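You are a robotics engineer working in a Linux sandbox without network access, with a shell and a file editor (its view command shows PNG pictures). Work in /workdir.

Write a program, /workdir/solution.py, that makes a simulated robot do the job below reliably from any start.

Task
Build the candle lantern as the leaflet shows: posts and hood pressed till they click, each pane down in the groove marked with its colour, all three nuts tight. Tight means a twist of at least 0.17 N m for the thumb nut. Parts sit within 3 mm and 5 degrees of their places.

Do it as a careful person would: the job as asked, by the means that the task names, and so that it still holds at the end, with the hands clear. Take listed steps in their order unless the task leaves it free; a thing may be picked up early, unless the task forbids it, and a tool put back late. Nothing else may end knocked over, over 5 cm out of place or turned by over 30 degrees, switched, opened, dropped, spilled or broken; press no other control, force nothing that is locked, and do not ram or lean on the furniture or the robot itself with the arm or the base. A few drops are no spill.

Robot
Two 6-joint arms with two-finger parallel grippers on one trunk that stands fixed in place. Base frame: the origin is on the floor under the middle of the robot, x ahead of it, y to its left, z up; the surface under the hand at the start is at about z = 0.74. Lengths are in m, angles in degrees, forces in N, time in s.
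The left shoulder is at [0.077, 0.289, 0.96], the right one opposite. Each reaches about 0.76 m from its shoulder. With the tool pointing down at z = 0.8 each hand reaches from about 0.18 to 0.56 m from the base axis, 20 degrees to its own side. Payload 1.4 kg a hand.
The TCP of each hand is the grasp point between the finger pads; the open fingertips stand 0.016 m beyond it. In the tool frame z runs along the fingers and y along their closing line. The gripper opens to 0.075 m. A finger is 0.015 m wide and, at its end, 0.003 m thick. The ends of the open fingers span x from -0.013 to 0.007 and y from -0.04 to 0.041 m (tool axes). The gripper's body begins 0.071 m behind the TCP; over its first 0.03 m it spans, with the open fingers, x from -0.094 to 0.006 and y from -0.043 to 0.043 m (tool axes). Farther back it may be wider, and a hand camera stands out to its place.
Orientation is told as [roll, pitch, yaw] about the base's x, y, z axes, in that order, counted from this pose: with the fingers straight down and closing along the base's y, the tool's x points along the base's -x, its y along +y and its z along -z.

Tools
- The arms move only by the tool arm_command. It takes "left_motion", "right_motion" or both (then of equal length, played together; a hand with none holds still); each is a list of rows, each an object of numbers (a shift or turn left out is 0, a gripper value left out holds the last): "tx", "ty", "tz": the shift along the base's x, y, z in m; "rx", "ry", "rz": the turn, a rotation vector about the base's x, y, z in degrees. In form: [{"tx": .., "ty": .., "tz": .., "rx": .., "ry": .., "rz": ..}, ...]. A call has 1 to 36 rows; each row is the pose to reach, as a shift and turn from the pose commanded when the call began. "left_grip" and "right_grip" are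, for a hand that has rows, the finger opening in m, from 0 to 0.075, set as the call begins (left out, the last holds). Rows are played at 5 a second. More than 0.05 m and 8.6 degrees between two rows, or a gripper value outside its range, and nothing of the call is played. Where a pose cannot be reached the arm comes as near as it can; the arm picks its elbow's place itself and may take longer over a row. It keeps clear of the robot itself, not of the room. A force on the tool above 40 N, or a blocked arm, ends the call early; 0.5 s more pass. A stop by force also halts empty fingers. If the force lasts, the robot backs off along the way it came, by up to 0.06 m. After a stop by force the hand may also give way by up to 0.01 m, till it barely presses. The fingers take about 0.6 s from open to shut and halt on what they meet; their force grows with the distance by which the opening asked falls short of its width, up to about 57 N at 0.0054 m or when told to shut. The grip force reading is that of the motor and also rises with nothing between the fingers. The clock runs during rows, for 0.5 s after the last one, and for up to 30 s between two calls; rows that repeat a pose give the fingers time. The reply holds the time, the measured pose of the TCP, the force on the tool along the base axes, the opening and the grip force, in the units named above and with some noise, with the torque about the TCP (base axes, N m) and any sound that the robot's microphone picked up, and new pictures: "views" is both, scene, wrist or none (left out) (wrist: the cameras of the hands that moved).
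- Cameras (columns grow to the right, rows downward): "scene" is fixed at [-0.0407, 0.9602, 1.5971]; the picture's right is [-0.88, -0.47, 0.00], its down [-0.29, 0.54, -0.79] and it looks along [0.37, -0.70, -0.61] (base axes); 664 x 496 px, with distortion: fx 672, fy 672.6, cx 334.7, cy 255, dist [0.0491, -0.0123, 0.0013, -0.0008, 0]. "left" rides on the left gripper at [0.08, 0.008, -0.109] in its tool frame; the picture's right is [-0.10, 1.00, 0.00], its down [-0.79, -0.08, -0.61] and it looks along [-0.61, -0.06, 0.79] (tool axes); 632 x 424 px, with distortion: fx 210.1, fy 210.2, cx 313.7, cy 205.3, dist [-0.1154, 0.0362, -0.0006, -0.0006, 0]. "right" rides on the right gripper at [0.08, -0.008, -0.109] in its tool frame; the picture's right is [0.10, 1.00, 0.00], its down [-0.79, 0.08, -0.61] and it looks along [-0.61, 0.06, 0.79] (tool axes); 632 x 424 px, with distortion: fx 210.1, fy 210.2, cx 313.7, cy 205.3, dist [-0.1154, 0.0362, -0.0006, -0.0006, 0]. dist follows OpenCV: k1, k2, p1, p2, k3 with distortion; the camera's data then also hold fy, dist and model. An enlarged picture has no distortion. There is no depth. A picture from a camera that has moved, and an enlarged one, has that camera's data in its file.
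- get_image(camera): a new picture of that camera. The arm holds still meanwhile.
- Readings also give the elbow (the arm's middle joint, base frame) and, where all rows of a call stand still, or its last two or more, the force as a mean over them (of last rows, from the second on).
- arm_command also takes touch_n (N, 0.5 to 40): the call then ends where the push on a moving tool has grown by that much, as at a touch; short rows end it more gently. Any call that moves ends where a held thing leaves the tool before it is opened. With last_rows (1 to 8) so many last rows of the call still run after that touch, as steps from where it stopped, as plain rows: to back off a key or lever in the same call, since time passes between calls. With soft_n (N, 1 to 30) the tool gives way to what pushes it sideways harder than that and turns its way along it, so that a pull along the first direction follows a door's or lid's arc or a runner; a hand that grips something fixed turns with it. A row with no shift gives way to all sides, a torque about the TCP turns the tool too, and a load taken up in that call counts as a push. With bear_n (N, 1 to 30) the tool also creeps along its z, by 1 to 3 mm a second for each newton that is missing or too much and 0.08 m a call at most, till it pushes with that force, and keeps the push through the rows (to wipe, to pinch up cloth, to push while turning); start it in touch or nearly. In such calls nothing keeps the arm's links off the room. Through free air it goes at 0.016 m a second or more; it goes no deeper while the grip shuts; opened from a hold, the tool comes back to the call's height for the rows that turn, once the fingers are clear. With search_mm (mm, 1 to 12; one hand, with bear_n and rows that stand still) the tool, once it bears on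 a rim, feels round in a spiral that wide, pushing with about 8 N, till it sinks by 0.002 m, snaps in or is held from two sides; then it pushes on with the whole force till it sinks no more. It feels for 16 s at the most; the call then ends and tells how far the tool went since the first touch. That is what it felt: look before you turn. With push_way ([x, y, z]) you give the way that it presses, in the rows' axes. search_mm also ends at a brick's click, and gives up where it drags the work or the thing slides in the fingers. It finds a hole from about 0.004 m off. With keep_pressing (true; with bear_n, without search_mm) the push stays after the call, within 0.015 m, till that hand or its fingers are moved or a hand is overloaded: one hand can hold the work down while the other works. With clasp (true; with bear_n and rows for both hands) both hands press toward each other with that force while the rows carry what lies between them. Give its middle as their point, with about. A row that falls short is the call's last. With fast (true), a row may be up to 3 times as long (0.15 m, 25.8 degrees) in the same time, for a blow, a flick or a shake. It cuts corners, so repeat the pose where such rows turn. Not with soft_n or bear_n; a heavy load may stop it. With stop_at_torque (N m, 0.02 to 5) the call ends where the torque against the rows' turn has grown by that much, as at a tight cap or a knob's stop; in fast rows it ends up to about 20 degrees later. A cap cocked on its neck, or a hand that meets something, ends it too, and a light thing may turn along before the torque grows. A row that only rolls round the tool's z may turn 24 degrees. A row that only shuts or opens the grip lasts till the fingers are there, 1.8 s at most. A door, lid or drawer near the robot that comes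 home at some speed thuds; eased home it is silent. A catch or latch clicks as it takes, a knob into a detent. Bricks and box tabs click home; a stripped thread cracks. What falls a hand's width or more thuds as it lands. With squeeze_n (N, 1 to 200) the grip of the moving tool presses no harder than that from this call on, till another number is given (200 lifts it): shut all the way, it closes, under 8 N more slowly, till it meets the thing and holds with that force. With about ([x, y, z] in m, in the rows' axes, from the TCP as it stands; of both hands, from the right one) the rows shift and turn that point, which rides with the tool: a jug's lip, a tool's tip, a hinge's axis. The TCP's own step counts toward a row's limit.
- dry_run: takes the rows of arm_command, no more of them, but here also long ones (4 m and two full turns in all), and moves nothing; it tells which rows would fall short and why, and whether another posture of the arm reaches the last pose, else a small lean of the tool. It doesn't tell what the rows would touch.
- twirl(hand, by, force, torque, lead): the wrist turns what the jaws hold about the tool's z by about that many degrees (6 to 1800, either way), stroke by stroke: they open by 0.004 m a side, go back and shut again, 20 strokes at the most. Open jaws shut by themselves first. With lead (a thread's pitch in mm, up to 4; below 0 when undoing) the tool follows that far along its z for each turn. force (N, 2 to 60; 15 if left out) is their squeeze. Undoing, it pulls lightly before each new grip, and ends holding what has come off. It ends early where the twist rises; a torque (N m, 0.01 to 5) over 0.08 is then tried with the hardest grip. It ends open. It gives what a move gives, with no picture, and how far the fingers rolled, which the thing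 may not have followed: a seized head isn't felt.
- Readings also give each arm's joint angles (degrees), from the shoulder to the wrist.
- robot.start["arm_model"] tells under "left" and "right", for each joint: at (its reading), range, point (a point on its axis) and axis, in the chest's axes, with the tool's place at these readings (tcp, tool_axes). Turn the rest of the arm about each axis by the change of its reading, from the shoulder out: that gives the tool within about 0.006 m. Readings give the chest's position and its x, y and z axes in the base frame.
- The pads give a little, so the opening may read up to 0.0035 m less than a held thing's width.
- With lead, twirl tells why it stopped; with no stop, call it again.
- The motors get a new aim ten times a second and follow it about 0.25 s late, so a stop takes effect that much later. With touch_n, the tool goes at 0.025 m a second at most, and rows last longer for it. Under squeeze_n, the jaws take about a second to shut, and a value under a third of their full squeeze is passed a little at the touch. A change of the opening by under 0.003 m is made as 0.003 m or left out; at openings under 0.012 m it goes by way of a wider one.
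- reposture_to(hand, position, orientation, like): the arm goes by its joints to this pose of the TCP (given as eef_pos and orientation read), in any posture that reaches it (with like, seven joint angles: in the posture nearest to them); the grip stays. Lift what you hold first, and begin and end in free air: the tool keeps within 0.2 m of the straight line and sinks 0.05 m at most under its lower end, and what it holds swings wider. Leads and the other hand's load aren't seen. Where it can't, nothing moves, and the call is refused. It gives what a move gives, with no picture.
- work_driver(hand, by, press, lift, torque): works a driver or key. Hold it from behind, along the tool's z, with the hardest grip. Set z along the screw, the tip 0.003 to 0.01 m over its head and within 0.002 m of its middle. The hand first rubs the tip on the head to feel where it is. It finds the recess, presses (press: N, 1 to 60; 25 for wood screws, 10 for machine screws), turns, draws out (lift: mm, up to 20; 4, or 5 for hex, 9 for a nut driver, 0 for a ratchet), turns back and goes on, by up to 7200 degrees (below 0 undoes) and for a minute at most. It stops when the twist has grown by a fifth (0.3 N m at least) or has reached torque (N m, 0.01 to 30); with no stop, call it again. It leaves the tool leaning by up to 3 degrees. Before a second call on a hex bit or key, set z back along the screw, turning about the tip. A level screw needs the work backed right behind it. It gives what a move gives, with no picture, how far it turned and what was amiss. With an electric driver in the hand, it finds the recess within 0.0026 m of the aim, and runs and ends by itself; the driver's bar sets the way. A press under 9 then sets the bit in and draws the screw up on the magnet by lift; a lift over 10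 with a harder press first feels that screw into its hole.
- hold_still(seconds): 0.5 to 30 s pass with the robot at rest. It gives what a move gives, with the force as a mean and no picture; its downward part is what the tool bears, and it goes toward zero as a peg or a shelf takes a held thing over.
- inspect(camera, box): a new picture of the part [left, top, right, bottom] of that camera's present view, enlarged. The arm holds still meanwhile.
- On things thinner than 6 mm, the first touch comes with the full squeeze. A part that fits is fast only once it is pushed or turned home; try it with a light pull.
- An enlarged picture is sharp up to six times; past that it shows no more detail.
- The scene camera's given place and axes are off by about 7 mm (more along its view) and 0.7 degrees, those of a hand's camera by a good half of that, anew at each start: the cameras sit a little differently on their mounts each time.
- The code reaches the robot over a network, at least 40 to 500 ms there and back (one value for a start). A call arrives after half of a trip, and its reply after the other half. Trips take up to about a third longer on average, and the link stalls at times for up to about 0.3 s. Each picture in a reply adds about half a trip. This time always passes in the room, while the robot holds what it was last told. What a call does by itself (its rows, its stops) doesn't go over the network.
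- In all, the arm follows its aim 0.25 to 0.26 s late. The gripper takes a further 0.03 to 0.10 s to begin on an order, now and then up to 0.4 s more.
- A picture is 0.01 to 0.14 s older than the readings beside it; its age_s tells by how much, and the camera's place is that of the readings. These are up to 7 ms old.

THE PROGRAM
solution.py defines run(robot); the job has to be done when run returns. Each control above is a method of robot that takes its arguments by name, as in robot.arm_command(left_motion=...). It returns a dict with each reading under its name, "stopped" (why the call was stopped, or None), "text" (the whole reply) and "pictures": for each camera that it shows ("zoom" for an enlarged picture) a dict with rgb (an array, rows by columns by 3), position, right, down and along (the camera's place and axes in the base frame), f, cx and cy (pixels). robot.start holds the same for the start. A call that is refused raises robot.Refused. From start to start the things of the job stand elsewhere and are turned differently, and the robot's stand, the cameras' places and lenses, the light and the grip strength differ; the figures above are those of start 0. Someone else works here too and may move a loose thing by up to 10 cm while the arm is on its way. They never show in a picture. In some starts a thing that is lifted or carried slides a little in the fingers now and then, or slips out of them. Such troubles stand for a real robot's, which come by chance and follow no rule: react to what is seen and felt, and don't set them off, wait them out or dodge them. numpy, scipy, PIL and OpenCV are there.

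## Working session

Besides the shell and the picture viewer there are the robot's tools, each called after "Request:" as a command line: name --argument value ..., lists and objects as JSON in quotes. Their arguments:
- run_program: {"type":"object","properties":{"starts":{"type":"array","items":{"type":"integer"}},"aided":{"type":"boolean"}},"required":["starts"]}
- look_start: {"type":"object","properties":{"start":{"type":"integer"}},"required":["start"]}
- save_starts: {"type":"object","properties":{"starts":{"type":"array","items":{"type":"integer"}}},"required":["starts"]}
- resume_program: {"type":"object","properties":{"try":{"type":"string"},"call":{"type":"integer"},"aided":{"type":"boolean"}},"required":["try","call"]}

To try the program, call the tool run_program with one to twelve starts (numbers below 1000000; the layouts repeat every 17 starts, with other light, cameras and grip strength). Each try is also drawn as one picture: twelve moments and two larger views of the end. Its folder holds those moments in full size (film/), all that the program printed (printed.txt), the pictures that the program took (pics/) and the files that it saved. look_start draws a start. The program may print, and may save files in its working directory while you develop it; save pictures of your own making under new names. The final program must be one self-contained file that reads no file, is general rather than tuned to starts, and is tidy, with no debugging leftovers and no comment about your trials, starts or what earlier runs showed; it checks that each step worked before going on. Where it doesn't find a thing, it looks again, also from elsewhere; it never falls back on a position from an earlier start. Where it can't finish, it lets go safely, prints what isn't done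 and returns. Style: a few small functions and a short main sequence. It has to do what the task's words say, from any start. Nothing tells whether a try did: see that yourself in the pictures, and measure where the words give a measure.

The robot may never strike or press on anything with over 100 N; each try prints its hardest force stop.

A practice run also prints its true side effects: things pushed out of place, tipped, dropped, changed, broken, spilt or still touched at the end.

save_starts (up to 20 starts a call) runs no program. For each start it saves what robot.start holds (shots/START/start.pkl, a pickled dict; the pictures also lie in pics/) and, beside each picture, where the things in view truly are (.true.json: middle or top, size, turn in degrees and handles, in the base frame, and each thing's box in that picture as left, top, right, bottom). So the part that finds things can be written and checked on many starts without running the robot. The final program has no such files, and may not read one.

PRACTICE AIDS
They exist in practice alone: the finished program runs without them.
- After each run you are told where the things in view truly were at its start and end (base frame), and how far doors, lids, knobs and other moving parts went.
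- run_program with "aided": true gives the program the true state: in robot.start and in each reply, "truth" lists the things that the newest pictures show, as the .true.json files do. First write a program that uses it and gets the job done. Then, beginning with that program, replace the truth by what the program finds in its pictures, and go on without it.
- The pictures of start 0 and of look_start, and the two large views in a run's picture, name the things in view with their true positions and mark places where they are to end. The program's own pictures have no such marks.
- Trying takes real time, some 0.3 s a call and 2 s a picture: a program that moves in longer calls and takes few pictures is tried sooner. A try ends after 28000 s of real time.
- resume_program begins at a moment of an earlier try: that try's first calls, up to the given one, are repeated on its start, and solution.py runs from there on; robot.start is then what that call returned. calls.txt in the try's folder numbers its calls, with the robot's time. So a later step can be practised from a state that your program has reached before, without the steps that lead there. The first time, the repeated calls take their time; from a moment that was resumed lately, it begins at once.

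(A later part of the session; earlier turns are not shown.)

```bash
cd /workdir && cat src/e_cell.py src/f_survey.py
```

```text
# ---------------------------------------------------------------- the table and what is on it

class Thing:
    """A part or a rack.  It stands free, or goes along with a parent: a thing or an arm."""

    def __init__(self, kind, place, parent=None):
        self.kind = self.part = kind
        self.children, self.parent, self.done = [], None, False
        self.orange, self.screwed, self.idle_twists = None, 0, []
        self.put(place, parent)
        self.home = parent, self.local

    def put(self, place, parent=None):
        if self.parent:
            self.parent.children.remove(self)
        if parent:
            parent.children.append(self)
        self.parent, self.local = parent, inverse(parent.place) @ place if parent else place

    @property
    def place(self):
        return self.parent.place @ self.local if self.parent else self.local

    @property
    def skin(self):
        return apply(self.place, self.whole().skin)

    @property
    def middle(self):
        skin = self.skin
        return (skin.min(0) + skin.max(0)) / 2

    def whole(self):
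        """The thing's shape together with that of its children."""
        return sum((child.whole().at(child.local) for child in self.children), self.kind.shape)

    def family(self):
        return [self, *self.children]


@dataclass
class Sighting:
    """A thing (or None, for the fingers) as a camera saw it."""
    camera: Camera
    posture: tuple
    thing: Thing
    seen: np.ndarray
    weight: np.ndarray

    def misfit(self):
        """The weighted misfit, and its slopes by the camera's errors and by the thing's place."""
        place, slopes = self.camera.placed(self.posture)
        target = self.thing.place if self.thing else self.camera.places(*self.posture)[-1]
        if not self.thing:
            slopes[:, :36] = 0
        return (self.weight @ gap(self.seen, inverse(place) @ target),
                -self.weight @ carry(inverse(target)) @ slopes, self.weight[:, (0, 1, 5)])


class Cell:
    """The robot and all that is known of the table."""

    def __init__(self, robot):
        self.scene, self.arms = Camera(robot, 'scene'), [Arm(robot, 'left'), Arm(robot, 'right')]
        self.arms[0].partner, self.arms[1].partner = self.arms[::-1]
        self.things, self.sightings, self.edge, self.marks, self.retries = [], [], 0, {}, 0

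    def all(self, kind):
        return [thing for thing in self.things if thing.part is kind]

    @property
    def lantern(self):
        return self.all(BASE)[0]

    @property
    def clicks(self):
        """How many more joints were heard to snap in than to pop out."""
        return sum(camera.clicks for camera in (self.scene, *self.arms))

    def shapes(self, without=()):
        return [t.kind.shape.at(t.place) for t in self.things if t not in without]

    def hiders(self, without=(), panes=False):
        shapes = self.shapes(without if panes else [*without, *self.all(PANE)])
        return [body for shape in shapes for body in shape.solids]

    def obstacles(self, without=()):
        return np.concatenate([shape.skin for shape in self.shapes(without)] + [np.zeros((1, 3))])

    def look(self, camera, points, margin):
        view = camera.look(points, margin)
        for arm in self.arms:
            view.hiders += arm.shape().solids[:7] if arm is camera else (arm.shape() + arm.limbs()).solids
        return view

    def fit(self, thing, views, spread):
        return fit(views, thing.whole(), thing.place, spread, self.hiders(thing.family()))

    def note(self, view, thing, found):
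        """Keep a fit for the calibration."""
        cover = np.linalg.inv(found.firmness + np.eye(6)) + doubt(0.0003, 0.0003, 0.1, 0.1) ** 2
        self.sightings.append(Sighting(view.camera, view.posture, thing, inverse(view.place) @ found.place,
                                       np.linalg.cholesky(np.linalg.inv(cover)).T))

    def calibrate(self):
        """Find the errors of cameras and arms, and the places of the things, that fit all sightings."""
        cameras = [self.scene, *self.arms]
        things = list(dict.fromkeys(s.thing for s in self.sightings if s.thing))
        ends = np.cumsum([0] + [len(c.errors) for c in cameras] + [3] * len(things))
        columns = {owner: slice(a, b) for owner, a, b in zip(cameras + things, ends, ends[1:])}
        sizes = np.concatenate([c.sizes for c in cameras] + [np.ones(3 * len(things))])
        for tolerance in (1e6, 1e3, 100, 30):
            firmness, pull = np.diag(sizes ** -2.0), np.zeros(len(sizes))
            for camera in cameras:
                pull[columns[camera]] = (camera.usual - camera.errors) / camera.sizes ** 2
            for sighting in self.sightings:
                misfit, by_camera, by_thing = sighting.misfit()
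                slopes = np.zeros((6, len(sizes)))
                slopes[:, columns[sighting.camera]] = by_camera
                if sighting.thing:
                    slopes[:, columns[sighting.thing]] = by_thing
                trust = 1 / (1 + misfit @ misfit / tolerance)
                firmness += trust * slopes.T @ slopes
                pull -= trust * slopes.T @ misfit
            step = np.linalg.solve(firmness, pull)
            for camera in cameras:
                own = columns[camera]
                camera.errors = camera.errors + step[own]
                camera.spread = np.linalg.cholesky(np.linalg.inv(firmness[own, own]))
            for thing in things:
                x, y, turn = step[columns[thing]]
                thing.put(nudge(thing.place, (x, y, 0, 0, 0, turn)))


def blur_of(view, place):
    """How far a thing may seem off in a view, for want of knowing the camera's place."""
    return joined(carry(inverse(place)) @ view.camera.placed(view.posture)[1] @ view.camera.spread,
                  doubt(0.0007, 0.0007, 0.15, 0.15))


# ---------------------------------------------------------------- moving without touching

# The room that each solid of the hand needs, and that it would like to have.
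NEEDS = np.array([-0.001] * 2 + [0.001] * 4 + [0.004] * 4)
LIKES = np.array([0.003] * 2 + [0.008] * 4 + [0.018] * 4)
RESERVE = np.array([4, 4, 12, 3, 4, 3]) * DEGREE
PACE = np.array([0.08] * 3 + [0.15] * 3)
AWKWARD = 10


def crowding(places, opening, obstacles, margin=0.0, load=()):
    """How much the arm is crowded in a posture: 0 if it is free, infinite if it would touch."""
    tool, solids = places[-1], hand_shape(round(min(opening, WIDE), 3)).solids + list(load)
    near = apply(inverse(tool), obstacles[norm(obstacles - tool[:3, 3]) < 0.25 + margin])
    rooms = []
    for body in solids:
        close = near[norm(near - body.middle) < body.radius + 0.02 + margin]
        distances = (close @ body.faces[:, :3].T + body.faces[:, 3]).max(1)
        rooms.append(distances.min(initial=(body.corners @ tool[2, :3]).min() + tool[2, 3] - TABLE))
    elbow, wrist = places[2:4, :3, 3]
    joints = np.linspace(wrist, elbow, 6)[:4]
    rooms.append(min(min(norm(obstacles - joint).min(), joint[2] - TABLE) for joint in joints) - 0.05)
    needs, likes = (np.r_[limits, [limits[2]] * len(load), limits[-1]] for limits in (NEEDS, LIKES))
    if (rooms < needs).any():
        return np.inf
    return 2 * (np.maximum((likes + margin - rooms) / (likes + margin - needs), 0) ** 2).sum()


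def overreach(angles):
    """How far the joints come into the reserve that is kept for corrections."""
    return max(0, (LOWEST + RESERVE - angles).max(), (angles - HIGHEST + RESERVE.min()).max())


def strain(angles):
    """How awkward a posture is."""
    bend, beyond = (angles[2] - STRAIGHT) / DEGREE, overreach(angles)
    return (2 * (max(0, 45 - bend) / 33) ** 2 + (angles[4] / 1.1) ** 2 + 0.6 * (angles[5] / 1.9) ** 4
            + 2 * AWKWARD * (beyond > 0) + 100 * beyond)


def ascent(arm, angles):
    """Postures from this one upward, drawn in where the arm must."""
    tool, path = arm.places(angles)[-1], [angles]
    inward = unit((arm.shoulder - tool)[:3, 3] * (1, 1, 0))
    while tool[2, 3] < TABLE + 0.4:
        for step in (UP, unit(2 * UP + inward), unit(UP + inward), unit(UP + 2 * inward), inward):
            higher = arm.solve(pose(0.016 * step) @ tool)
            if higher is not None and (len(path) < 4 or overreach(higher) <= overreach(path[-1])):
                break
        else:
            break
        tool = pose(0.016 * step) @ tool
        path.append(higher)
    return path


def joint_line(arm, start, end):
    change = gap(arm.places(start)[-1], arm.places(end)[-1])
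    count = max(norm(change[:3]) / 0.03, norm(change[3:]) / (7 * DEGREE), (abs(end - start) / PACE).max())
    return np.linspace(start, end, int(count) + 2)


def route(cell, arm, angles, opening=None):
    """A path up, across and down to a posture, as high as it takes to clear everything."""
    obstacles = np.r_[cell.obstacles(arm.children), arm.partner.shape().skin[::3], arm.partner.limbs().skin[::13]]
    load = [body.at(thing.local) for thing in arm.children for body in thing.kind.shape.solids]
    width, routes = max(arm.opening, opening or 0), []
    up, down = ascent(arm, arm.angles), ascent(arm, angles)
    heights = [np.array([arm.places(a)[-1, 2, 3] for a in path[:-1]]) for path in (up, down)]

    def tightness(posture, margin):
        return min(crowding(arm.places(posture), width, obstacles, margin, load), 100)

    upright_cost = functools.lru_cache(None)(lambda k, n: tightness((up, down)[k][n], 0))
    for height in np.arange(TABLE, TABLE + 0.43, 0.032):
        rise, fall = (int((h < height).sum()) for h in heights)
        across = joint_line(arm, up[rise], down[fall])
        margin = min(0.008 + 0.005 * len(across), 0.038)
        tight = sum(tightness(posture, margin) for posture in np.linspace(across[0], across[-1], 2 * len(across)))
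        passed = sum(upright_cost(k, n) for k, count in enumerate((rise, fall)) for n in range(2, count))
        routes.append((tight + passed + 0.03 * (rise + fall), [*up[:rise + 1], *across, *down[fall::-1]]))
        if tight < 0.2:
            break
    cost, path = min(routes, key=lambda option: option[0])
    say(f'travel {arm.name} cost {cost:.2f} rows {len(path)} of {len(routes)}')  #DEV
    if cost >= 100:
        raise Trouble('no free way')
    return [np.mean(path[k:k + 3], 0) for k in range(len(path))]


def travel(cell, arm, angles, opening=None):
    arm.glide(route(cell, arm, angles, opening), opening)
    if abs(arm.angles - angles).max() > 0.1:
        arm.take_over(arm.reply)
        raise Trouble('the arm falls short')


def parking(arm):
    return np.array([42 * arm.side, 2, 6, -14, 0, -7 * arm.side]) * DEGREE


def parked(arm):
    return abs(arm.angles - parking(arm)).max() < 0.1


def park(cell, arm):
    if not parked(arm):
        travel(cell, arm, parking(arm))


def go_alone(cell, arm, angles, opening=None):
    """Travel with the other arm out of the way."""
    park(cell, arm.partner)
    travel(cell, arm, angles, opening)


def gazing(point, distance, yaw, tilt, lean, roll=0):
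    """The tool's place for its camera to see a point, lean degrees off the fingers' direction."""
    axes = (pointing((0, 0, 0), yaw, tilt) @ turned(roll))[:3, :3]
    return pose(point - axes @ (distance * np.array([-np.sin(lean * DEGREE), 0, np.cos(lean * DEGREE)])
                                + (0.08, 0, -0.109)), axes)


def bearing_to(arm, point):
    return heading(point[:2] - arm.shoulder[:2, 3])


def aloft(arm, tool, height=0.21):
    """The angles for a place of the tool that is well above the table, or None."""
    lowest = min(tool[2, 3], (tool @ arm.mount)[2, 3])
    return arm.solve(tool) if lowest > TABLE + height and tool[0, 3] > 0.2 and tool[1, 3] * arm.side > -0.12 else None


# ---------------------------------------------------------------- finding things

LANDMARKS = (BASE, ROOF, FRAME, POST_RACK, PANE_RACK)
LOOSE = (CUP, HOOD, NUT, NUT, NUT, CANDLE)
SEEN, SURE = 0.3, 0.42
LOOKALIKES = {
    BASE: [pose(), turned(60)],
    ROOF: [pose(), turned(60)],
    PANE_RACK: [pose((k * PITCH, 0, 0)) for k in (-1, 0, 1)],
    POST_RACK: [pose((0, k * PITCH, 0)) @ turned(a) for k in (-1, 0, 1) for a in (0, 180)]}


def table_spots(point, radius, step):
    x, y = np.mgrid[0.24:0.84:step, -0.6:0.6:step]
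    spots = np.c_[x.ravel(), y.ravel(), np.full(x.size, TABLE)]
    return spots[norm((spots - point)[:, :2]) < radius]


def clearance(points, obstacles):
    """How far each point lies from the nearest obstacle, seen from above."""
    return cKDTree(obstacles[:, :2]).query(points[:, :2])[0]


def new_thing(kind, place):
    thing = Thing(kind, place)
    for part, local in RACKED.get(kind, ()):
        Thing(part, place @ local, thing)
    return thing


def upright(place):
    return standing(place[:3, 3], heading(place[:3, 0]))


def candidates(cell, views, thing, point=0, radius=2):
    """Fits of a thing that may stand at any free spot near a point, the best first."""
    kind, shape, hiders = thing.kind, thing.whole(), cell.hiders(thing.family(), panes=True)
    spots = table_spots(point, radius, 0.008 if kind in LANDMARKS else 0.004)
    obstacles = cell.obstacles(thing.family())
    spots = spots[(clearance(spots, obstacles[obstacles[:, 2] < TABLE + 0.06]) > 0.01) & (spots[:, 0] > cell.edge)]
    starts = [turned(heading(thing.place[:3, 0]) + a - kind.period / 2) for a in range(0, kind.period or 1, 12)]
    guesses = [guess @ turned(a) for guess in scan(views, shape, kind.hue, starts, spots, hiders)
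               for a in range(0, kind.period or 1, 180)]
    fits = [fit(views, shape, guess, joined(doubt(0.005, 0.002, 0.3, 7), 0.3 * blur_of(views[0], guess)), hiders)
            for guess in guesses]
    return sorted((found for found in fits if found.count > 45), key=lambda found: -found.quality)


def scene_views(cell):
    for arm in cell.arms:
        park(cell, arm)
    return [cell.look(cell.scene, np.array([0.53, y, TABLE]), 0.3) for y in (0.3, 0, -0.3)]


def hand_views(cell):
    """Wide pictures of the table from the hands, one place after the other."""
    for x, y, tilt in ((0.48, 0.3, 10), (0.7, 0.35, 35), (0.42, 0.1, 5), (0.64, 0.08, 30)):
        for arm in cell.arms:
            point = np.array([x, y * arm.side, TABLE])
            yield view_from_above(cell, arm, point, 0.24, tilt)


def view_from_above(cell, arm, point, radius, tilt=10):
    for tilt, distance in itertools.product(range(tilt, 70, 5), (0.42, 0.47, 0.37)):
        angles = aloft(arm, gazing(point, distance, bearing_to(arm, point), tilt, 12))
        if angles is not None and strain(angles) < 2:
            (travel if abs(point[1]) > 0.25 else go_alone)(cell, arm, angles)
            break
    return cell.look(arm, point, radius)


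def find_landmarks(cell):
    """Search view after view.  A good fit outdoes poorer ones of the same thing or at the same place."""
    finds, doubtful = [], LANDMARKS
    for count, views in enumerate(itertools.chain([scene_views(cell)], ([view] for view in hand_views(cell)))):
        cell.things, qualities = [], {}
        finds += [(found, kind) for kind in doubtful for found in candidates(cell, views, new_thing(kind, pose()))]
        for found, kind in sorted(finds, key=lambda find: 0.1 * (find[1] is FRAME) - find[0].quality):
            free = clearance(apply(found.place, kind.shape.skin), cell.obstacles()).min() > 0.003
            if found.quality > SURE and kind not in qualities and free:
                cell.things += new_thing(kind, upright(found.place)).family()
                qualities[kind] = found.quality
        doubtful = [kind for kind in LANDMARKS if qualities.get(kind, 0) < (0.6 if count < 2 + cell.retries else SURE)]
        if not doubtful:
            return
    raise Trouble('not found: ' + ', '.join(kind.name for kind in doubtful))


def note_scene(cell):
    """Let the fixed camera see the large things."""
    for thing in cell.things:
        if thing.kind in (BASE, ROOF, FRAME, POST_RACK):
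            view = cell.look(cell.scene, thing.skin, 0.03)
            found = cell.fit(thing, [view], joined(blur_of(view, thing.place), doubt(0.004, 0.001, 0.1, 1.5)))
            if found.quality > SURE:
                cell.note(view, thing, found)
                cell.calibrate()


def vantages(cell, arm, random):
    """Postures from which an arm sees a large thing, with how that sight hangs on the arm's errors."""
    marks = [t for t in cell.things
             if t.kind is BASE or t.kind in (ROOF, FRAME, POST_RACK) and t.place[1, 3] * arm.side > 0]
    for thing, point in [(t, t.middle) for t in marks] * 200:
        distance, yaw, *leans = random.uniform((0.22, -80, 0, 5, -35), (0.42, 80, 55, 22, 35))
        angles = aloft(arm, gazing(point, distance, bearing_to(arm, point) + yaw, *leans))
        if angles is not None and strain(angles) < 2:
            slopes = carry(inverse(thing.place)) @ arm.placed((angles, np.zeros(6)))[1]
            slopes *= (0.3 / max(distance, 0.3)) ** 2
            yield thing, angles, np.linalg.solve(doubt(0.0005, 0.0005, 0.15, 0.15), slopes)


def note_fingers(cell, arm):
    view = arm.look(arm.place[:3, 3], 0.045)
    found = fit([view], finger_shape(arm.opening), arm.places(*view.posture)[-1], doubt(0.004, 0.005, 0.4, 0.4))
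    if found.quality > SEEN:
        cell.note(view, None, found)


def calibrate_arm(cell, arm, random):
    """Look at the fingers and at the large things, each time from where there is most to learn."""
    def worth(choice):
        thing, angles, slopes = choice
        news, known = slopes @ arm.spread, seen.count(thing)
        return (np.linalg.slogdet(np.eye(6) + news @ news.T)[1] - 0.5 * abs(angles - arm.angles).max()
                - (known * 0.5 - 20 * (count < 3) if thing.kind is BASE else known * 1.5))

    choices = list(vantages(cell, arm, random))
    for count in range(min(24, len(choices))):
        seen = [s.thing for s in cell.sightings if s.camera is arm]
        if len(seen) >= 15:
            return
        thing, angles, _ = choices.pop(np.argmax([worth(choice) for choice in choices]))
        with contextlib.suppress(Trouble):
            travel(cell, arm, angles, WIDE)
            if seen.count(None) < 2:
                note_fingers(cell, arm)
            view = cell.look(arm, thing.skin, 0.04 if len(seen) < 4 else 0.015)
            found = cell.fit(thing, [view], joined(blur_of(view, thing.place), doubt(0.004, 0.001, 0.1, 1.5)))
            if found.quality > SEEN:
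                cell.note(view, thing, found)
                cell.calibrate()
    raise Trouble(f'the {arm.name} camera does not make out the parts')


def close_views(cell, thing):
    """Pictures of a thing from near by, the most promising first."""
    point, obstacles, choices = thing.middle, cell.obstacles(), []
    hiders, skin = cell.hiders(thing.family()), apply(thing.place, thing.kind.shape.skin[::7])
    height, distances = (0.1, (0.21, 0.27, 0.33)) if thing.part in RESTS else (0.21, (0.27, 0.33, 0.4))
    for arm, yaw, tilt, distance in itertools.product(cell.arms, (0, -35, 35), (5, 20, 35, 50), distances):
        tool = gazing(point, distance, bearing_to(arm, point) + yaw, tilt, 12)
        angles = None if arm.children else aloft(arm, tool, height)
        if angles is not None and crowding(arm.places(angles), WIDE, obstacles) < 0.01:
            blocked = hidden(skin, (tool @ arm.mount)[:3, 3], hiders).mean()
            choices.append((5 * blocked + 10 * distance + 0.3 * strain(angles) - point[1] * arm.side, arm, angles))
    for _, arm, angles in sorted(choices, key=lambda choice: choice[0])[:12:3]:
        go_alone(cell, arm, angles, WIDE)
        yield cell.look(arm, thing.skin, 0.03)


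def look_closely(cell, thing):
    """Whether a near picture shows a thing about its place, which is then set right."""
    for view in close_views(cell, thing):
        found = cell.fit(thing, [view], joined(blur_of(view, thing.place), doubt(0.008, 0.0005, 0.1, 5)))
        if found.quality > SURE:
            thing.put(upright(found.place))
            return True
    return False


def resting_places(cell, views, thing, point=0, radius=2):
    """Fits of a thing on the table, with the kind that it then is, for each way in which it may rest."""
    last, finds = thing.kind, []
    for kind in RESTS.get(thing.part, [thing.part]):
        thing.kind = kind
        finds += [(found, kind) for found in candidates(cell, views, thing, point, radius)]
    thing.kind = last
    return sorted(finds, key=lambda find: -find[0].quality)


def confirm(cell, thing, hint):
    """Whether near pictures bear out a hint of a thing.  If so, they tell its place and how it rests."""
    last, finds = (thing.place, thing.parent), []
    thing.put(upright(hint.place))
    for view in itertools.islice(close_views(cell, thing), 2):
        sighted = resting_places(cell, [view], thing, thing.place[:3, 3], 0.025)
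        sighted.sort(key=lambda find: find[0].evidence)
        finds += {kind: (found, kind) for found, kind in sighted}.values()
    evidence = {kind: sum(found.evidence for found, its in finds if its is kind) for _, kind in finds}
    finds.sort(key=lambda find: (evidence[find[1]], find[0].evidence))
    say('CONFIRM', thing.part.name, [(rest_index(k), round(float(f.quality), 2), f.count) for f, k in finds[::-1]])  #DEV
    if not finds or finds[-1][0].quality < (SEEN + SURE) / 2:
        thing.put(*last)
        return False
    found, thing.kind = finds[-1]
    thing.put(upright(found.place))
    return True


def follow_hints(cell, views, thing):
    """Look closely wherever any one picture hints at a thing."""
    hints, tried = [found for view in views for found, _ in resting_places(cell, [view], thing)], []
    for hint in sorted(hints, key=lambda found: -found.quality):
        if len(tried) < 5 and all(norm(hint.place[:3, 3] - point) > 0.02 for point in tried):
            if confirm(cell, thing, hint):
                return thing
            tried.append(hint.place[:3, 3])
    raise Trouble(f'the {thing.kind.name} is not to be found')


def settle(cell, thing):
    """Tell a thing's place from those in which it looks nearly the same."""
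    changes = LOOKALIKES[thing.kind]
    shape, hiders, scores = thing.whole(), cell.hiders(thing.family()), np.zeros(len(changes))
    for view in close_views(cell, thing):
        found = cell.fit(thing, [view], joined(blur_of(view, thing.place), doubt(0.008, 0.001, 0.1, 2)))
        if found.quality > SEEN:
            thing.put(upright(found.place))
            scores += [Outline(view, shape, p, hiders).measure(p, 1)[2].mean() for p in found.place @ changes]
        say('settle',scores)  #DEV
        if np.ptp(np.sort(scores)[-2:]) > 0.015:
            return thing.put(thing.place @ changes[scores.argmax()])
    raise Trouble(f'it is unclear how the {thing.kind.name} stands')


def redness(view, points, hiders):
    """How much red exceeds green at those of the points that show."""
    points = points[view.shows(view.project(points)) & ~hidden(points, view.place[:3, 3], hiders + view.hiders)]
    red, green = (view.gather(view.light.transpose(2, 0, 1), k, points) for k in (0, 1))
    return (red - green) / (red + green + 1e-3)


def read_colours(cell, thing, patches):
    """Which three of six patches (points, and the solids that spoil their look) are orange."""
    samples = [[] for _ in patches]
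    for view in close_views(cell, thing):
        found = cell.fit(thing, [view], joined(blur_of(view, thing.place), doubt(0.002, 0.001, 0.1, 1)))
        shift, eye = found.place @ inverse(thing.place), view.place[:3, 3]
        for sample, (points, others) in zip(samples, patches):
            points = apply(shift, points)
            sample.extend(redness(view, points[~hidden(2 * points - eye, eye, others)], cell.hiders(thing.family())))
        if min(map(len, samples)) >= 10:
            levels = np.array([np.median(sample) for sample in samples])
            say('levels',levels)  #DEV
            if np.diff(np.sort(levels))[2] > 0.12:
                return levels > np.median(levels)
    raise Trouble(f'the colours on the {thing.kind.name} are unclear')


def read_marks(cell, base):
    mark = np.r_[oblong(0.002, 0.012, 0.016), oblong(0.002, 0.007, 0.016), oblong(0.002, 0.002, 0.016)]
    marks = read_colours(cell, base, [(apply(base.place @ corner(a, MARK_RADIUS, 0), mark), []) for a in SIDES])
    cell.marks = dict(zip(SIDES, marks))


def read_panes(cell, rack):
    panes = rack.children
    face = np.array([(0, y, z) for y in np.linspace(-0.023, 0.023, 9) for z in np.linspace(0.04, 0.122, 14)])
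    patches = [(apply(pane.place, face), [PANE.shape.solids[0].at(p.place) for p in panes if p is not pane])
               for pane in panes]
    for pane, orange in zip(panes, read_colours(cell, rack, patches)):
        pane.orange = orange


def find_edge(cell, views):
    """The table's front edge is where its bright top begins."""
    x, y = np.mgrid[0.15:0.45:0.002, -0.4:0.4:0.02]
    points, rises = np.stack([x, y, np.full(x.shape, TABLE)], -1), 0
    for view in views:
        light = view.gather(view.light.transpose(2, 0, 1), 1, points)
        rise = (light[4:] - light[:-4]) / (light[4:] + light[:-4] + 0.02)
        rises += np.where(np.minimum(light[4:], light[:-4]) > 0, np.clip(rise, -0.5, 0.5), 0).sum(1)
    cell.edge = x[2 + rises.argmax(), 0]


def find_loose(cell):
    missing, views, more = list(LOOSE), scene_views(cell), hand_views(cell)
    for count in (4, 2, 2):
        views += itertools.islice(more, count)
        for kind in dict.fromkeys(missing):
            for found in candidates(cell, views, Thing(kind, pose())):
                free = clearance(apply(found.place, kind.shape.skin), cell.obstacles()).min() > 0.001
                if kind in missing and free and found.quality > SURE:
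                    cell.things.append(Thing(kind, upright(found.place)))
                    missing.remove(kind)
        if not missing:
            break
    for kind in missing:
        cell.things.append(follow_hints(cell, views, Thing(kind, pose())))
    find_edge(cell, views)


def survey(cell):
    random = np.random.default_rng(len(cell.sightings))
    cell.things, cell.sightings, cell.edge = [], [], 0
    find_landmarks(cell)
    note_scene(cell)
    for arm in cell.arms:
        calibrate_arm(cell, arm, random)
        park(cell, arm)
    for kind in LOOKALIKES:
        settle(cell, *cell.all(kind))
    find_loose(cell)


def searching_views(cell, point):
    """Ever more pictures of the table: first around a point, then all over."""
    free = [arm for arm in cell.arms if not arm.children]
    arm = min(free, key=lambda arm: norm(point - arm.shoulder[:3, 3]))
    views = [view_from_above(cell, arm, point, 0.17)]
    yield views, 0.15
    views = views + scene_views(cell)
    yield views, 0.25
    more = hand_views(cell)
    for _ in range(2):
        views = views + list(itertools.islice(more, 4))
        yield views, 2


def find_again(cell, thing, nooks=()):
    """Find a thing that may have moved or fallen: in one of the nooks (holder, place), or on the table."""
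    thing.kind, last, hiders = thing.part, thing.place, cell.hiders(thing.family())
    point = standing(last[:3, 3])[:3, 3]
    for views, radius in searching_views(cell, point):
        finds = [(fit(views, thing.whole(), place, joined(blur_of(views[0], place), doubt(0.003, 0.002, 1, 2)), hiders),
                  holder) for holder, place in nooks]
        if all(found.quality < SURE for found, _ in finds):
            finds = [(found, None) for found, _ in resting_places(cell, views, thing, point, radius)]
        found, holder = max(finds, key=lambda find: find[0].quality, default=(Fit(), None))
        if found.quality > SURE and (holder or thing.part not in RESTS):
            thing.put(found.place if holder else upright(found.place), holder)
            break
        if found.quality > SURE and confirm(cell, thing, found):
            break
    else:
        follow_hints(cell, views, thing)
    say('FOUND', thing.kind.name, rest_index(thing.kind), found.quality, holder and holder.kind.name, thing.place[:3, 3] - last[:3, 3])  #DEV
    if thing.kind in LOOKALIKES and norm(gap(last, thing.place) * (10, 10, 0, 0, 0, 1)) > 0.1:
        settle(cell, thing)
        thing.put(min(thing.place @ thing.kind.turns(), key=lambda place: norm(gap(last, place)[3:])))
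```

```bash
cd /workdir && cat src/g_plan.py
```

```text
# ---------------------------------------------------------------- choosing arms, grips and places

TILTS = (10, 18, 26, 34, 42, 49, 54, 60, 65)
HOVER = 0.01
CHANCE = np.random.default_rng(0)


@dataclass
class Plan:
    """An arm, the tool's place in the part's axes, and the part's places at the start and the end."""
    cost: float
    tilt: float = 90
    arm: Arm = None
    hold: np.ndarray = None
    start: np.ndarray = None
    end: np.ndarray = None


def holding(grip, yaw, tilt):
    """The tool's place in a part's axes: the pads' middle line at the point, their lowest corner at the floor."""
    past = (grip.point[2] - grip.floor - 0.007 * abs(np.sin(tilt * DEGREE))) / np.cos(tilt * DEGREE)
    tool = pointing(grip.point, yaw, tilt) @ pose((0, 0, max(past, grip.past) - 0.016))
    return raised(tool, grip.floor - apply(tool, np.array([(0.007, 0, 0.016), (-0.005, 0, 0.016)]))[:, 2].min())


def easiest(cell, arm, places, hold, rise, opening, obstacles):
    """The cost of the place where the hand gets best at a part and can rise with it, and that place."""
    options, best = [], (np.inf, None)
    for place in places:
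        high = arm.solve(raised(place @ hold, rise))
        low = high if high is None else arm.solve(place @ hold)
        if low is not None:
            cost = (strain(high) + strain(low)) / 2 + 0.5 * cell.retries * CHANCE.random()
            options.append((cost, place, (low, (low + high) / 2, high)))
    for cost, place, postures in sorted(options, key=lambda option: option[0]):
        for posture in postures:
            if cost < best[0]:
                cost += crowding(arm.places(posture), opening, obstacles)
        if cost < best[0]:
            best = cost, place
    return best


def lift_for(cell, thing):
    """How far a thing must go straight up to come free."""
    return thing.kind.mouths[0] + HOVER if thing.parent is cell.lantern else 0.034


def plan(cell, thing, end, rise, turns=None, tilts=TILTS):
    """The best way to bring a thing to an end, in any of its turns there, coming down by rise."""
    kind, best = thing.kind, Plan(np.inf)
    starts, ends = thing.place @ kind.turns(), end @ (turns or kind.turns())
    here, there = cell.obstacles(), cell.obstacles([thing])
    if thing.parent in cell.arms:
        hold = inverse(thing.local)
        cost, end = easiest(cell, thing.parent, ends, hold, rise, kind.grip.width + 0.012, there)
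        return Plan(cost, 0, thing.parent, hold, thing.place, end) if cost < np.inf else best
    for tilt, yaw, arm in itertools.product(tilts, kind.grip.yaws, cell.arms):
        cost, hold = (tilt / 40) ** 2, holding(kind.grip, yaw, tilt)
        if cost < best.cost:
            taking, start = easiest(cell, arm, starts, hold, lift_for(cell, thing), kind.grip.width + 0.02, here)
            if cost + taking < best.cost:
                putting, end = easiest(cell, arm, ends, hold, rise, kind.grip.width + 0.012, there)
                if cost + taking + putting < best.cost:
                    best = Plan(cost + taking + putting, tilt, arm, hold, start, end)
    return best


def free_spots(cell, thing, kept_free=np.zeros((0, 3))):
    """Places on the table with room around them, those in easy reach first.  They face the nearer shoulder."""
    spots = table_spots(0, 2, 0.02)
    spots = spots[(spots[:, 0] > cell.edge + 0.035) & (spots[:, 0] < 0.62) & (abs(spots[:, 1]) < 0.48)]
    room = clearance(spots, np.r_[cell.obstacles([thing]), kept_free]) - np.ptp(thing.skin[:, :2], axis=0).max() / 2
    reach = np.min([norm((spots - arm.shoulder[:3, 3])[:, :2]) for arm in cell.arms], 0)
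    costs = abs(reach - 0.37) + 2 * np.maximum(0.05 - room, 0) + 0.15 * norm(spots - thing.middle)
    costs[room < 0.015] = np.inf
    while costs.min() < np.inf:
        spot = spots[costs.argmin()]
        costs[norm(spots - spot) < 0.05] = np.inf
        yield standing(spot, bearing_to(cell.arms[int(spot[1] < 0)], spot) + 180)


def station(cell):
    """Where to build: near the edge between the racks, turned so that the arms reach all the sides."""
    base, choices = cell.lantern, []
    fixed = np.concatenate([t.skin for t in cell.things if t.kind in LANDMARKS and t is not base])
    for x, y in itertools.product(max(cell.edge + 0.08, 0.39) + np.arange(3) * 0.01, np.arange(-0.06, 0.16, 0.005)):
        place = standing((x, y), bearing_to(cell.arms[0], np.array([x, y])) + 72)
        room = clearance(footprint(place), fixed).min()
        choices.append((abs(y - 0.04) + 3 * x + 4 * max(0.022 - room, 0) + (room < 0.004), place))
    return min(choices, key=lambda choice: choice[0])[1]


def footprint(place):
    return np.concatenate([polygon(48, radius, 0) for radius in (0.092, 0.07, 0.045, 0.02)]) + place[:3, 3]


def viewpoint(cell, thing, way, rise):
    """The posture in which the free hand best watches a thing go to the end of its way."""
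    watcher, hand = way.arm.partner, hand_shape(round(thing.kind.grip.width, 3))
    hands = [hand.at(raised(way.end @ way.hold, height)) for height in (0, rise, rise + 0.04)]
    obstacles = np.concatenate([cell.obstacles([thing]), way.arm.limbs().skin[::13]] + [h.skin[::3] for h in hands])
    sights = [apply(raised(way.end, height), thing.kind.shape.skin[::9]) for height in (0, rise)]
    point, hiders = (sights[1].mean(0) + cell.lantern.middle) / 2, cell.hiders([thing])
    own_line = unit((way.end @ way.hold @ way.arm.mount - way.end)[:2, 3])
    choices = []
    for yaw, tilt, distance in itertools.product((0, -25, 25, -50, 50), (20, 35, 50), (0.28, 0.33, 0.38)):
        choices.append(aloft(watcher, gazing(point, distance, bearing_to(watcher, point) + yaw, tilt, 18)))

    def cost(angles):
        places = watcher.places(angles)
        eye = (places[-1] @ watcher.mount)[:3, 3]
        blocked = sum(hidden(points, eye, hiders + shape.solids).mean() for points, shape in zip(sights, hands))
        return (0.5 * strain(angles) + 2 * blocked + 2 * (own_line @ unit((eye - way.end[:3, 3])[:2])) ** 2
                + 5 * norm(eye - point) + 3 * crowding(places, WIDE, obstacles, 0.06)
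                + 0.3 * abs(angles - watcher.angles).max())

    return min((angles for angles in choices if angles is not None), key=cost)
```

```bash
cd /workdir && cat src/h_skills.py
```

```text
# ---------------------------------------------------------------- taking and putting

UNSTEADY = (SLEEVE, POST, PANE)


def rise_by(arm, height):
    arm.glide(ascent(arm, arm.angles)[:2 + int(height / 0.016)])


def press(arm, point, force):
    """Bear down at a point without leaning the hand, unless that asks too much of the wrist."""
    beyond = arm.bearing(arm.angles, point, -force * UP)
    if abs(beyond).max() < 12 * DEGREE:
        aim = arm.aiming(arm.angles) + beyond
        arm.play([*np.linspace(arm.aim, aim, 3 + int(force / 4))[1:], aim])


def reach_for(cell, thing, way, opening):
    """Look at a thing from above and go down to it."""
    arm = way.arm
    thing.put(way.start, thing.parent)
    go_alone(cell, arm, ascent(arm, *arm.way([thing.place @ way.hold]))[:5][-1], opening)
    view = cell.look(arm, thing.skin, 0.012 if thing.parent else 0.025)
    spread = doubt(0.003, 0.0005, 1.2, 1.5) if thing.parent else doubt(0.005, 0.0005, 0.2, 1.5)
    found = cell.fit(thing, [view], joined(blur_of(view, thing.place), spread))
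    if found.quality < SEEN:
        raise Trouble(f'the {thing.kind.name} is not where it was')
    thing.put(found.place, thing.parent)
    path = ascent(arm, *arm.way([thing.place @ way.hold]))
    arm.glide(path[3:0:-1] or path)
    arm.reach(thing.place @ way.hold, 0.0012)


def pinch(arm, kind, squeeze=200):
    arm.grip(0, squeeze)
    say('pinched', kind.name, arm.opening)  #DEV
    if not arm.grips(kind):
        raise Trouble(f'the fingers missed the {kind.name}')


def take(cell, thing, way):
    """Grasp a thing, and draw it out of what holds it."""
    arm, holder, lift = way.arm, thing.parent, lift_for(cell, thing)
    if not arm:
        raise Trouble(f'no hand can bring the {thing.kind.name} there')
    if holder is not arm:
        reach_for(cell, thing, way, thing.kind.grip.width + 0.02)
        pinch(arm, thing.kind)
        arm.relax()
        offset = apply(inverse(arm.place), (thing.place @ way.hold)[:3, 3]) * (1, 0, 1)
        thing.put(arm.place @ pose(offset) @ inverse(way.hold), arm)
        arm.expect_weight(thing.kind.weight)
        if holder:
            arm.move(raised(arm.place, lift), 0.006)


def draw_near(cell, thing):
    """Drag a low thing that is hardly in reach nearer, under the tips of the shut fingers."""
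    obstacles, ways = cell.obstacles([thing]), []
    tips = 0.0045, 0, thing.kind.shape.skin[:, 2].max() + (-0.004 if thing.kind is CUP else 0.007)
    for arm, angle in itertools.product(cell.arms, (0, -25, 25, -50, 50)):
        shift = spin(UP * (bearing_to(arm, thing.middle) + angle) * DEGREE) @ (-0.055, 0, 0)
        swept = np.concatenate([obstacles - share * shift for share in (0, 0.6, 1.2)])
        detour = (angle / 30) ** 2 + 150 * (0.03 - clearance(thing.skin + shift, obstacles).min(initial=0.03))
        for tilt, roll in itertools.product((48, 54, 60), (90, -90)):
            hold = pointing(tips, 0, tilt) @ turned(roll) @ pose((0, 0, -0.016))
            cost, start = easiest(cell, arm, thing.place @ thing.part.turns(), hold, 0.04, 0, swept)
            if cost < np.inf:
                ways.append((Plan(cost + detour, tilt, arm, inverse(thing.place) @ start @ hold, thing.place), shift))
    if not ways:
        return
    way, shift = min(ways, key=lambda option: option[0].cost)
    say('RAKE', thing.kind.name, way.cost, way.tilt, way.arm.name, shift, sorted(round(float(w.cost), 1) for w, _ in ways)[:8])  #DEV
    reach_for(cell, thing, way, 0)
    path = way.arm.way(line(way.arm.place, pose(shift) @ way.arm.place, 0.005))
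    way.arm.bear_along([way.arm.angles] * 4 + path, 1.5)
    rise_by(way.arm, 0.04)
    thing.put(pose(shift) @ thing.place)
    find_again(cell, thing)


def release(thing, parent=None):
    arm = thing.parent
    arm.expect_weight(0)
    arm.relax()
    thing.put(thing.place, parent)
    arm.grip(thing.kind.grip.width + 0.012)


def looseness(thing):
    """How far a held thing may have slid and turned between the pads."""
    if thing.kind is BASE:
        return carry(pose(thing.kind.grip.point)) @ doubt(0.002, 0.002, 4, 8)
    return carry(inverse(thing.local)) @ np.diag([0.003, 0.0004, 0.003, 0.006, 0.04, 0.006])


def see_held(cell, thing, slack=1):
    found = cell.fit(thing, [cell.look(thing.parent, thing.skin, 0.015 * slack)], slack * looseness(thing))
    if found.quality < SEEN:
        raise Trouble(f'the {thing.kind.name} has slipped')
    thing.put(found.place, thing.parent)


def transfer(cell, thing, way):
    """Take a thing and put it down.  The heavy base goes in one sweep, as the arm cannot halt with it in the air."""
    take(cell, thing, way)
    arm, place = way.arm, way.end
    path = route(cell, arm, *arm.way([raised(place, 0.02 + 0.014 * (thing.kind in UNSTEADY)) @ inverse(thing.local)]))
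    if thing.kind is not BASE:
        arm.glide(path)
        see_held(cell, thing)
        path = []
    path += arm.way(raised(place, height) @ inverse(thing.local) for height in (0.013, 0.007, 0.003))
    aims = arm.leading(path)[0]
    arm.expect_weight(0)
    rest = arm.aiming(*arm.way([raised(place, -0.003) @ inverse(thing.local)]))
    arm.play([*aims, *np.linspace(aims[-1], rest, 5)[1:], rest])
    release(thing)
    thing.put(upright(thing.place))
    rise_by(arm, 0.05)


# ---------------------------------------------------------------- fitting parts to the lantern

def register(cell, view, leads):
    """Make the lantern and a view of it agree, by moving the lantern if the view leads, else the view."""
    lantern = cell.lantern
    spread = joined(blur_of(view, lantern.place), doubt(0.002, 0.001, 0.2, 1))
    found = cell.fit(lantern, [view], spread)
    if found.quality < SEEN:
        return False
    if leads:
        lantern.put(found.place)
    view.place = lantern.place @ inverse(found.place) @ view.place
    cover = np.linalg.inv(found.firmness + np.linalg.inv(spread @ spread.T))
    view.blur = carry(lantern.place) @ joined(np.linalg.cholesky(cover), doubt(0.0001, 0.0001, 0.02, 0.02))
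    return True


def measure(cell, arm, thing):
    """Find a thing's place at the lantern with both hands' cameras, in the frame of the working arm."""
    points = np.r_[cell.lantern.skin[::5], thing.skin[::5]]
    views = [cell.look(camera, points, 0.006) for camera in (arm, arm.partner) if not parked(camera)]
    views = [view for view in views if register(cell, view, view.camera is arm)]
    if not views:
        raise Trouble('the lantern is not where it was')
    spread = looseness(thing) if thing.parent is views[0].camera else doubt(0.003, 0.003, 2, 2)
    firm, slid = (cell.fit(thing, views, joined(share * spread, carry(inverse(thing.place)) @ views[0].blur))
                  for share in (0.25, 1.3))
    found = slid if slid.quality > firm.quality + 0.08 else firm
    if found.quality < SEEN:
        raise Trouble(f'the {thing.kind.name} is not where it should be')
    thing.put(found.place, thing.parent)


def off_seat(cell, thing, seat):
    """How far a thing is from its seat: sideways, in height, and in degrees."""
    miss = gap(cell.lantern.place @ seat, thing.place)
    say('    off', (miss[:3] * 1e3).round(1), (miss[3:] / DEGREE).round(1))  #DEV
    return norm(miss[:2]), miss[2], norm(miss[3:6 if thing.kind.period else 5]) / DEGREE


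def tool_at(cell, thing, seat, height):
    """The tool's place for the thing that it holds to be at a height above its seat."""
    return raised(cell.lantern.place @ seat, height) @ inverse(thing.local)


def line_up(cell, thing, seat, mouth):
    arm = thing.parent
    for height in (0.008, 0.004, 0.006, 0.003, 0.003):
        if mouth == thing.kind.mouths[0]:
            arm.reach(tool_at(cell, thing, seat, mouth + height), 0.001, thing.local)
        else:
            arm.move(tool_at(cell, thing, seat, mouth + height), 0.006, False)
        measure(cell, arm, thing)
        aside, _, degrees = off_seat(cell, thing, seat)
        if aside < 0.0011 and degrees < 1.2 and height < 0.007:
            break


def wriggle(thing):
    """Bear lightly on a held thing while drawing its lower end round in a spiral, so that it finds its way in."""
    forces = [spin(UP * k * np.pi / 4) @ (0.4 + 0.045 * k, 0, -2.5) for k in range(32)]
    thing.parent.push(thing.place[:3, 3], forces + [-UP])
    say('    wriggled')  #DEV


def caught(thing):
    """Whether a held thing is kept from going to and fro."""
    arm, ends = thing.parent, []
    angles, point = arm.angles, thing.place[:3, 3]
    outward = unit((point - arm.shoulder[:3, 3]) * (1, 1, 0))
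    for force in (2.5, -2.5):
        arm.play([arm.aiming(angles) + arm.bearing(angles, point, force * outward - UP)] * 3)
        ends.append(thing.place[:2, 3])
    say('    PLAY %.1f' % (1e3 * norm(ends[0] - ends[1])))  #DEV
    return norm(ends[0] - ends[1]) < 0.0055


def sunk(cell, thing, seat, mouth):
    """Whether a held thing has gone into a mouth: by the arm's readings, or else by the pictures."""
    if off_seat(cell, thing, seat)[1] < mouth - 0.003:
        return True
    measure(cell, thing.parent, thing)
    return off_seat(cell, thing, seat)[1] < mouth - 0.004


def enter(cell, thing, seat, mouth):
    """Line a held thing up above a mouth and lower it in; where it stands on the rim, try again."""
    for _ in range(4):
        line_up(cell, thing, seat, mouth)
        thing.parent.move(tool_at(cell, thing, seat, max(mouth - 0.007, -0.002)), 0.003, False)
        if thing.kind is not NUT and sunk(cell, thing, seat, mouth):
            return
        wriggle(thing)
        if caught(thing) if thing.kind is NUT else sunk(cell, thing, seat, mouth):
            return
        say('RIM', thing.kind.name, mouth)  #DEV
    raise Trouble(f'the {thing.kind.name} does not go in')


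def push_home(cell, thing, seat):
    """Lower a thing to its seat and press it lightly, or ever harder till it clicks.  Returns whether it did."""
    arm, clicks = thing.parent, cell.clicks
    arm.move(tool_at(cell, thing, seat, -0.002), 0.008, False)
    off_seat(cell, thing, seat)  #DEV
    point = apply(thing.place, np.array(thing.kind.grip.point))
    with contextlib.suppress(Trouble):
        for force in (12, 15, 18, 21, 25, 29) if thing.kind.clicks else (5,):
            if cell.clicks <= clicks:
                press(arm, point, force)
                say('    pressed', force)  #DEV
    off_seat(cell, thing, seat)  #DEV
    return thing.kind.clicks and cell.clicks > clicks


def insert(cell, thing, way):
    """Take a thing, lower it into the seat at the end of its way, and see that it stays there."""
    take(cell, thing, way)
    kind, arm, lantern = thing.kind, way.arm, cell.lantern
    seat, rise = inverse(lantern.place) @ way.end, kind.mouths[0] + HOVER
    go_alone(cell, arm, *arm.way([tool_at(cell, thing, seat, rise)]))
    travel(cell, arm.partner, viewpoint(cell, thing, way, rise), WIDE)
    measure(cell, arm, thing)
    off_seat(cell, thing, seat)  #DEV
    for mouth in kind.mouths:
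        enter(cell, thing, seat, mouth)
    thing.done = push_home(cell, thing, seat)
    release(thing)
    rise_by(arm, 0.03)
    if not thing.done:
        measure(cell, arm, thing)
        aside, height, degrees = off_seat(cell, thing, seat)
        say('SEATED', kind.name, (1e3 * gap(lantern.place @ seat, thing.place)[:3]).round(1), '%.1f' % degrees)  #DEV
        if aside > 0.005 or degrees > 5 or height > (0.0005 if kind.clicks else 0.0055):
            raise Trouble(f'the {kind.name} does not sit in its place')
    thing.put(lantern.place @ seat, lantern)
    lantern.put(upright(lantern.place))


# ---------------------------------------------------------------- screwing the nuts down

NUT_OPENING = NUT.grip.width + 0.012
SNUG, TIGHT = 0.06, 0.25


def stroke(cell, arm, nut, hold):
    """The longest run of postures, 8 degrees apart, in which a hand can turn a nut clockwise."""
    obstacles, runs = cell.obstacles([nut]), [[]]
    for angle in range(0, 720, 8):
        angles = arm.solve(raised(nut.place, 0.001) @ turned(-angle) @ hold)
        if angles is not None and strain(angles) < 2.5 and crowding(arm.places(angles), NUT_OPENING, obstacles) < 1:
            runs[-1].append(angles)
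        else:
            runs.append([])
    return max(runs, key=len)


def nearest(arm, path):
    return norm(np.array(path) - arm.angles).argmin()


def turn(arm, path, force=0):
    """Turn a nut along a path, bearing lightly on it.  Returns the twist against the turn."""
    arm.bear_along(path, force)
    say('    turn', len(path), arm.reply[arm.name + '_ft_torque'], arm.reply[arm.name + '_wrist_force'], arm.opening, ((path[-1] - arm.angles) / DEGREE).round(1))  #DEV
    return arm.reply[arm.name + '_ft_torque'][2]


def tighten(arm, path, idle):
    """Turn a nut on in small steps with the hardest grip, while it resists but is not tight.  Returns the twist."""
    pinch(arm, NUT)
    at, twists = min(nearest(arm, path), len(path) - 2), []
    while at < len(path) - 1:
        at += 0.5 if len(twists) < 2 else np.clip((TIGHT - max(twists[-2:])) / 0.1, 0.5, 2)
        angles = np.array([np.interp(at, range(len(path)), joint) for joint in np.transpose(path)])
        twists.append(turn(arm, [angles]) - idle)
        if len(twists) > 1 and np.mean(twists[-2:]) > TIGHT or len(twists) > 2 and np.mean(twists[-2:]) < SNUG:
            break
    return np.mean(twists[-2:])


def let_nut_go(arm):
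    arm.relax()
    arm.grip(NUT_OPENING)


def reach_nut(cell, nut):
    """Put the open hand that can turn it farthest around a nut.  Returns the arm and its stroke."""
    choices = [(arm, holding(NUT.grip, 0, tilt), tilt) for arm in cell.arms for tilt in (10, 18, 26)]
    arm, hold, _ = max(choices, key=lambda choice: len(stroke(cell, choice[0], nut, choice[1])) - choice[2] / 4)
    path = stroke(cell, arm, nut, hold)
    say('STROKE', arm.name, _, len(path))  #DEV
    if len(path) < 10:
        raise Trouble('no hand can turn the nut')
    go_alone(cell, arm, ascent(arm, path[len(path) // 2])[:3][-1], NUT_OPENING)
    register(cell, cell.look(arm, cell.lantern.skin, 0.006), True)
    path = stroke(cell, arm, nut, hold)
    arm.glide(ascent(arm, path[len(path) // 2])[1::-1])
    return arm, path


def run_down(arm, nut, path):
    """Run a nut down with a grip so light that it slips once the nut is home, then tighten it."""
    twist = 0
    for _ in range(500 // len(path)):
        arm.glide(path[nearest(arm, path)::-1])
        if norm((arm.place - arm.places(path[0])[-1])[:3, 3]) > 0.0015:
            arm.reach(arm.places(path[0])[-1], 0.0012)
        nearly = nut.done or nut.screwed > 1700
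        if twist < SNUG and not nut.done:
            pinch(arm, NUT, 8)
            try:
                nut.idle_twists.append(turn(arm, path[:-4] if nearly else path, 0 if nearly else 1))
            except Trouble:
                nearly = True
                let_nut_go(arm)
                arm.reach(arm.places(path[min(nearest(arm, path), len(path) - 5)])[-1], 0.0012)
            nut.screwed += 8 * nearest(arm, path)
        if nearly or twist >= SNUG:
            twist = tighten(arm, path, np.median(nut.idle_twists or [0.05]))
        let_nut_go(arm)
        if twist > TIGHT:
            say('TIGHT after', nut.screwed, 'twist %.2f' % twist)  #DEV
            return
    raise Trouble('the nut does not get tight')


def screw_down(cell, nut, seat):
    nut.local = seat
    arm, path = reach_nut(cell, nut)
    run_down(arm, nut, path)
    rise_by(arm, 0.03)
    measure(cell, arm, nut)
    height, nut.local = off_seat(cell, nut, seat)[1], seat
    cell.lantern.put(upright(cell.lantern.place))
    if height > 0.003:
        raise Trouble('the nut is stuck on its rod')
```

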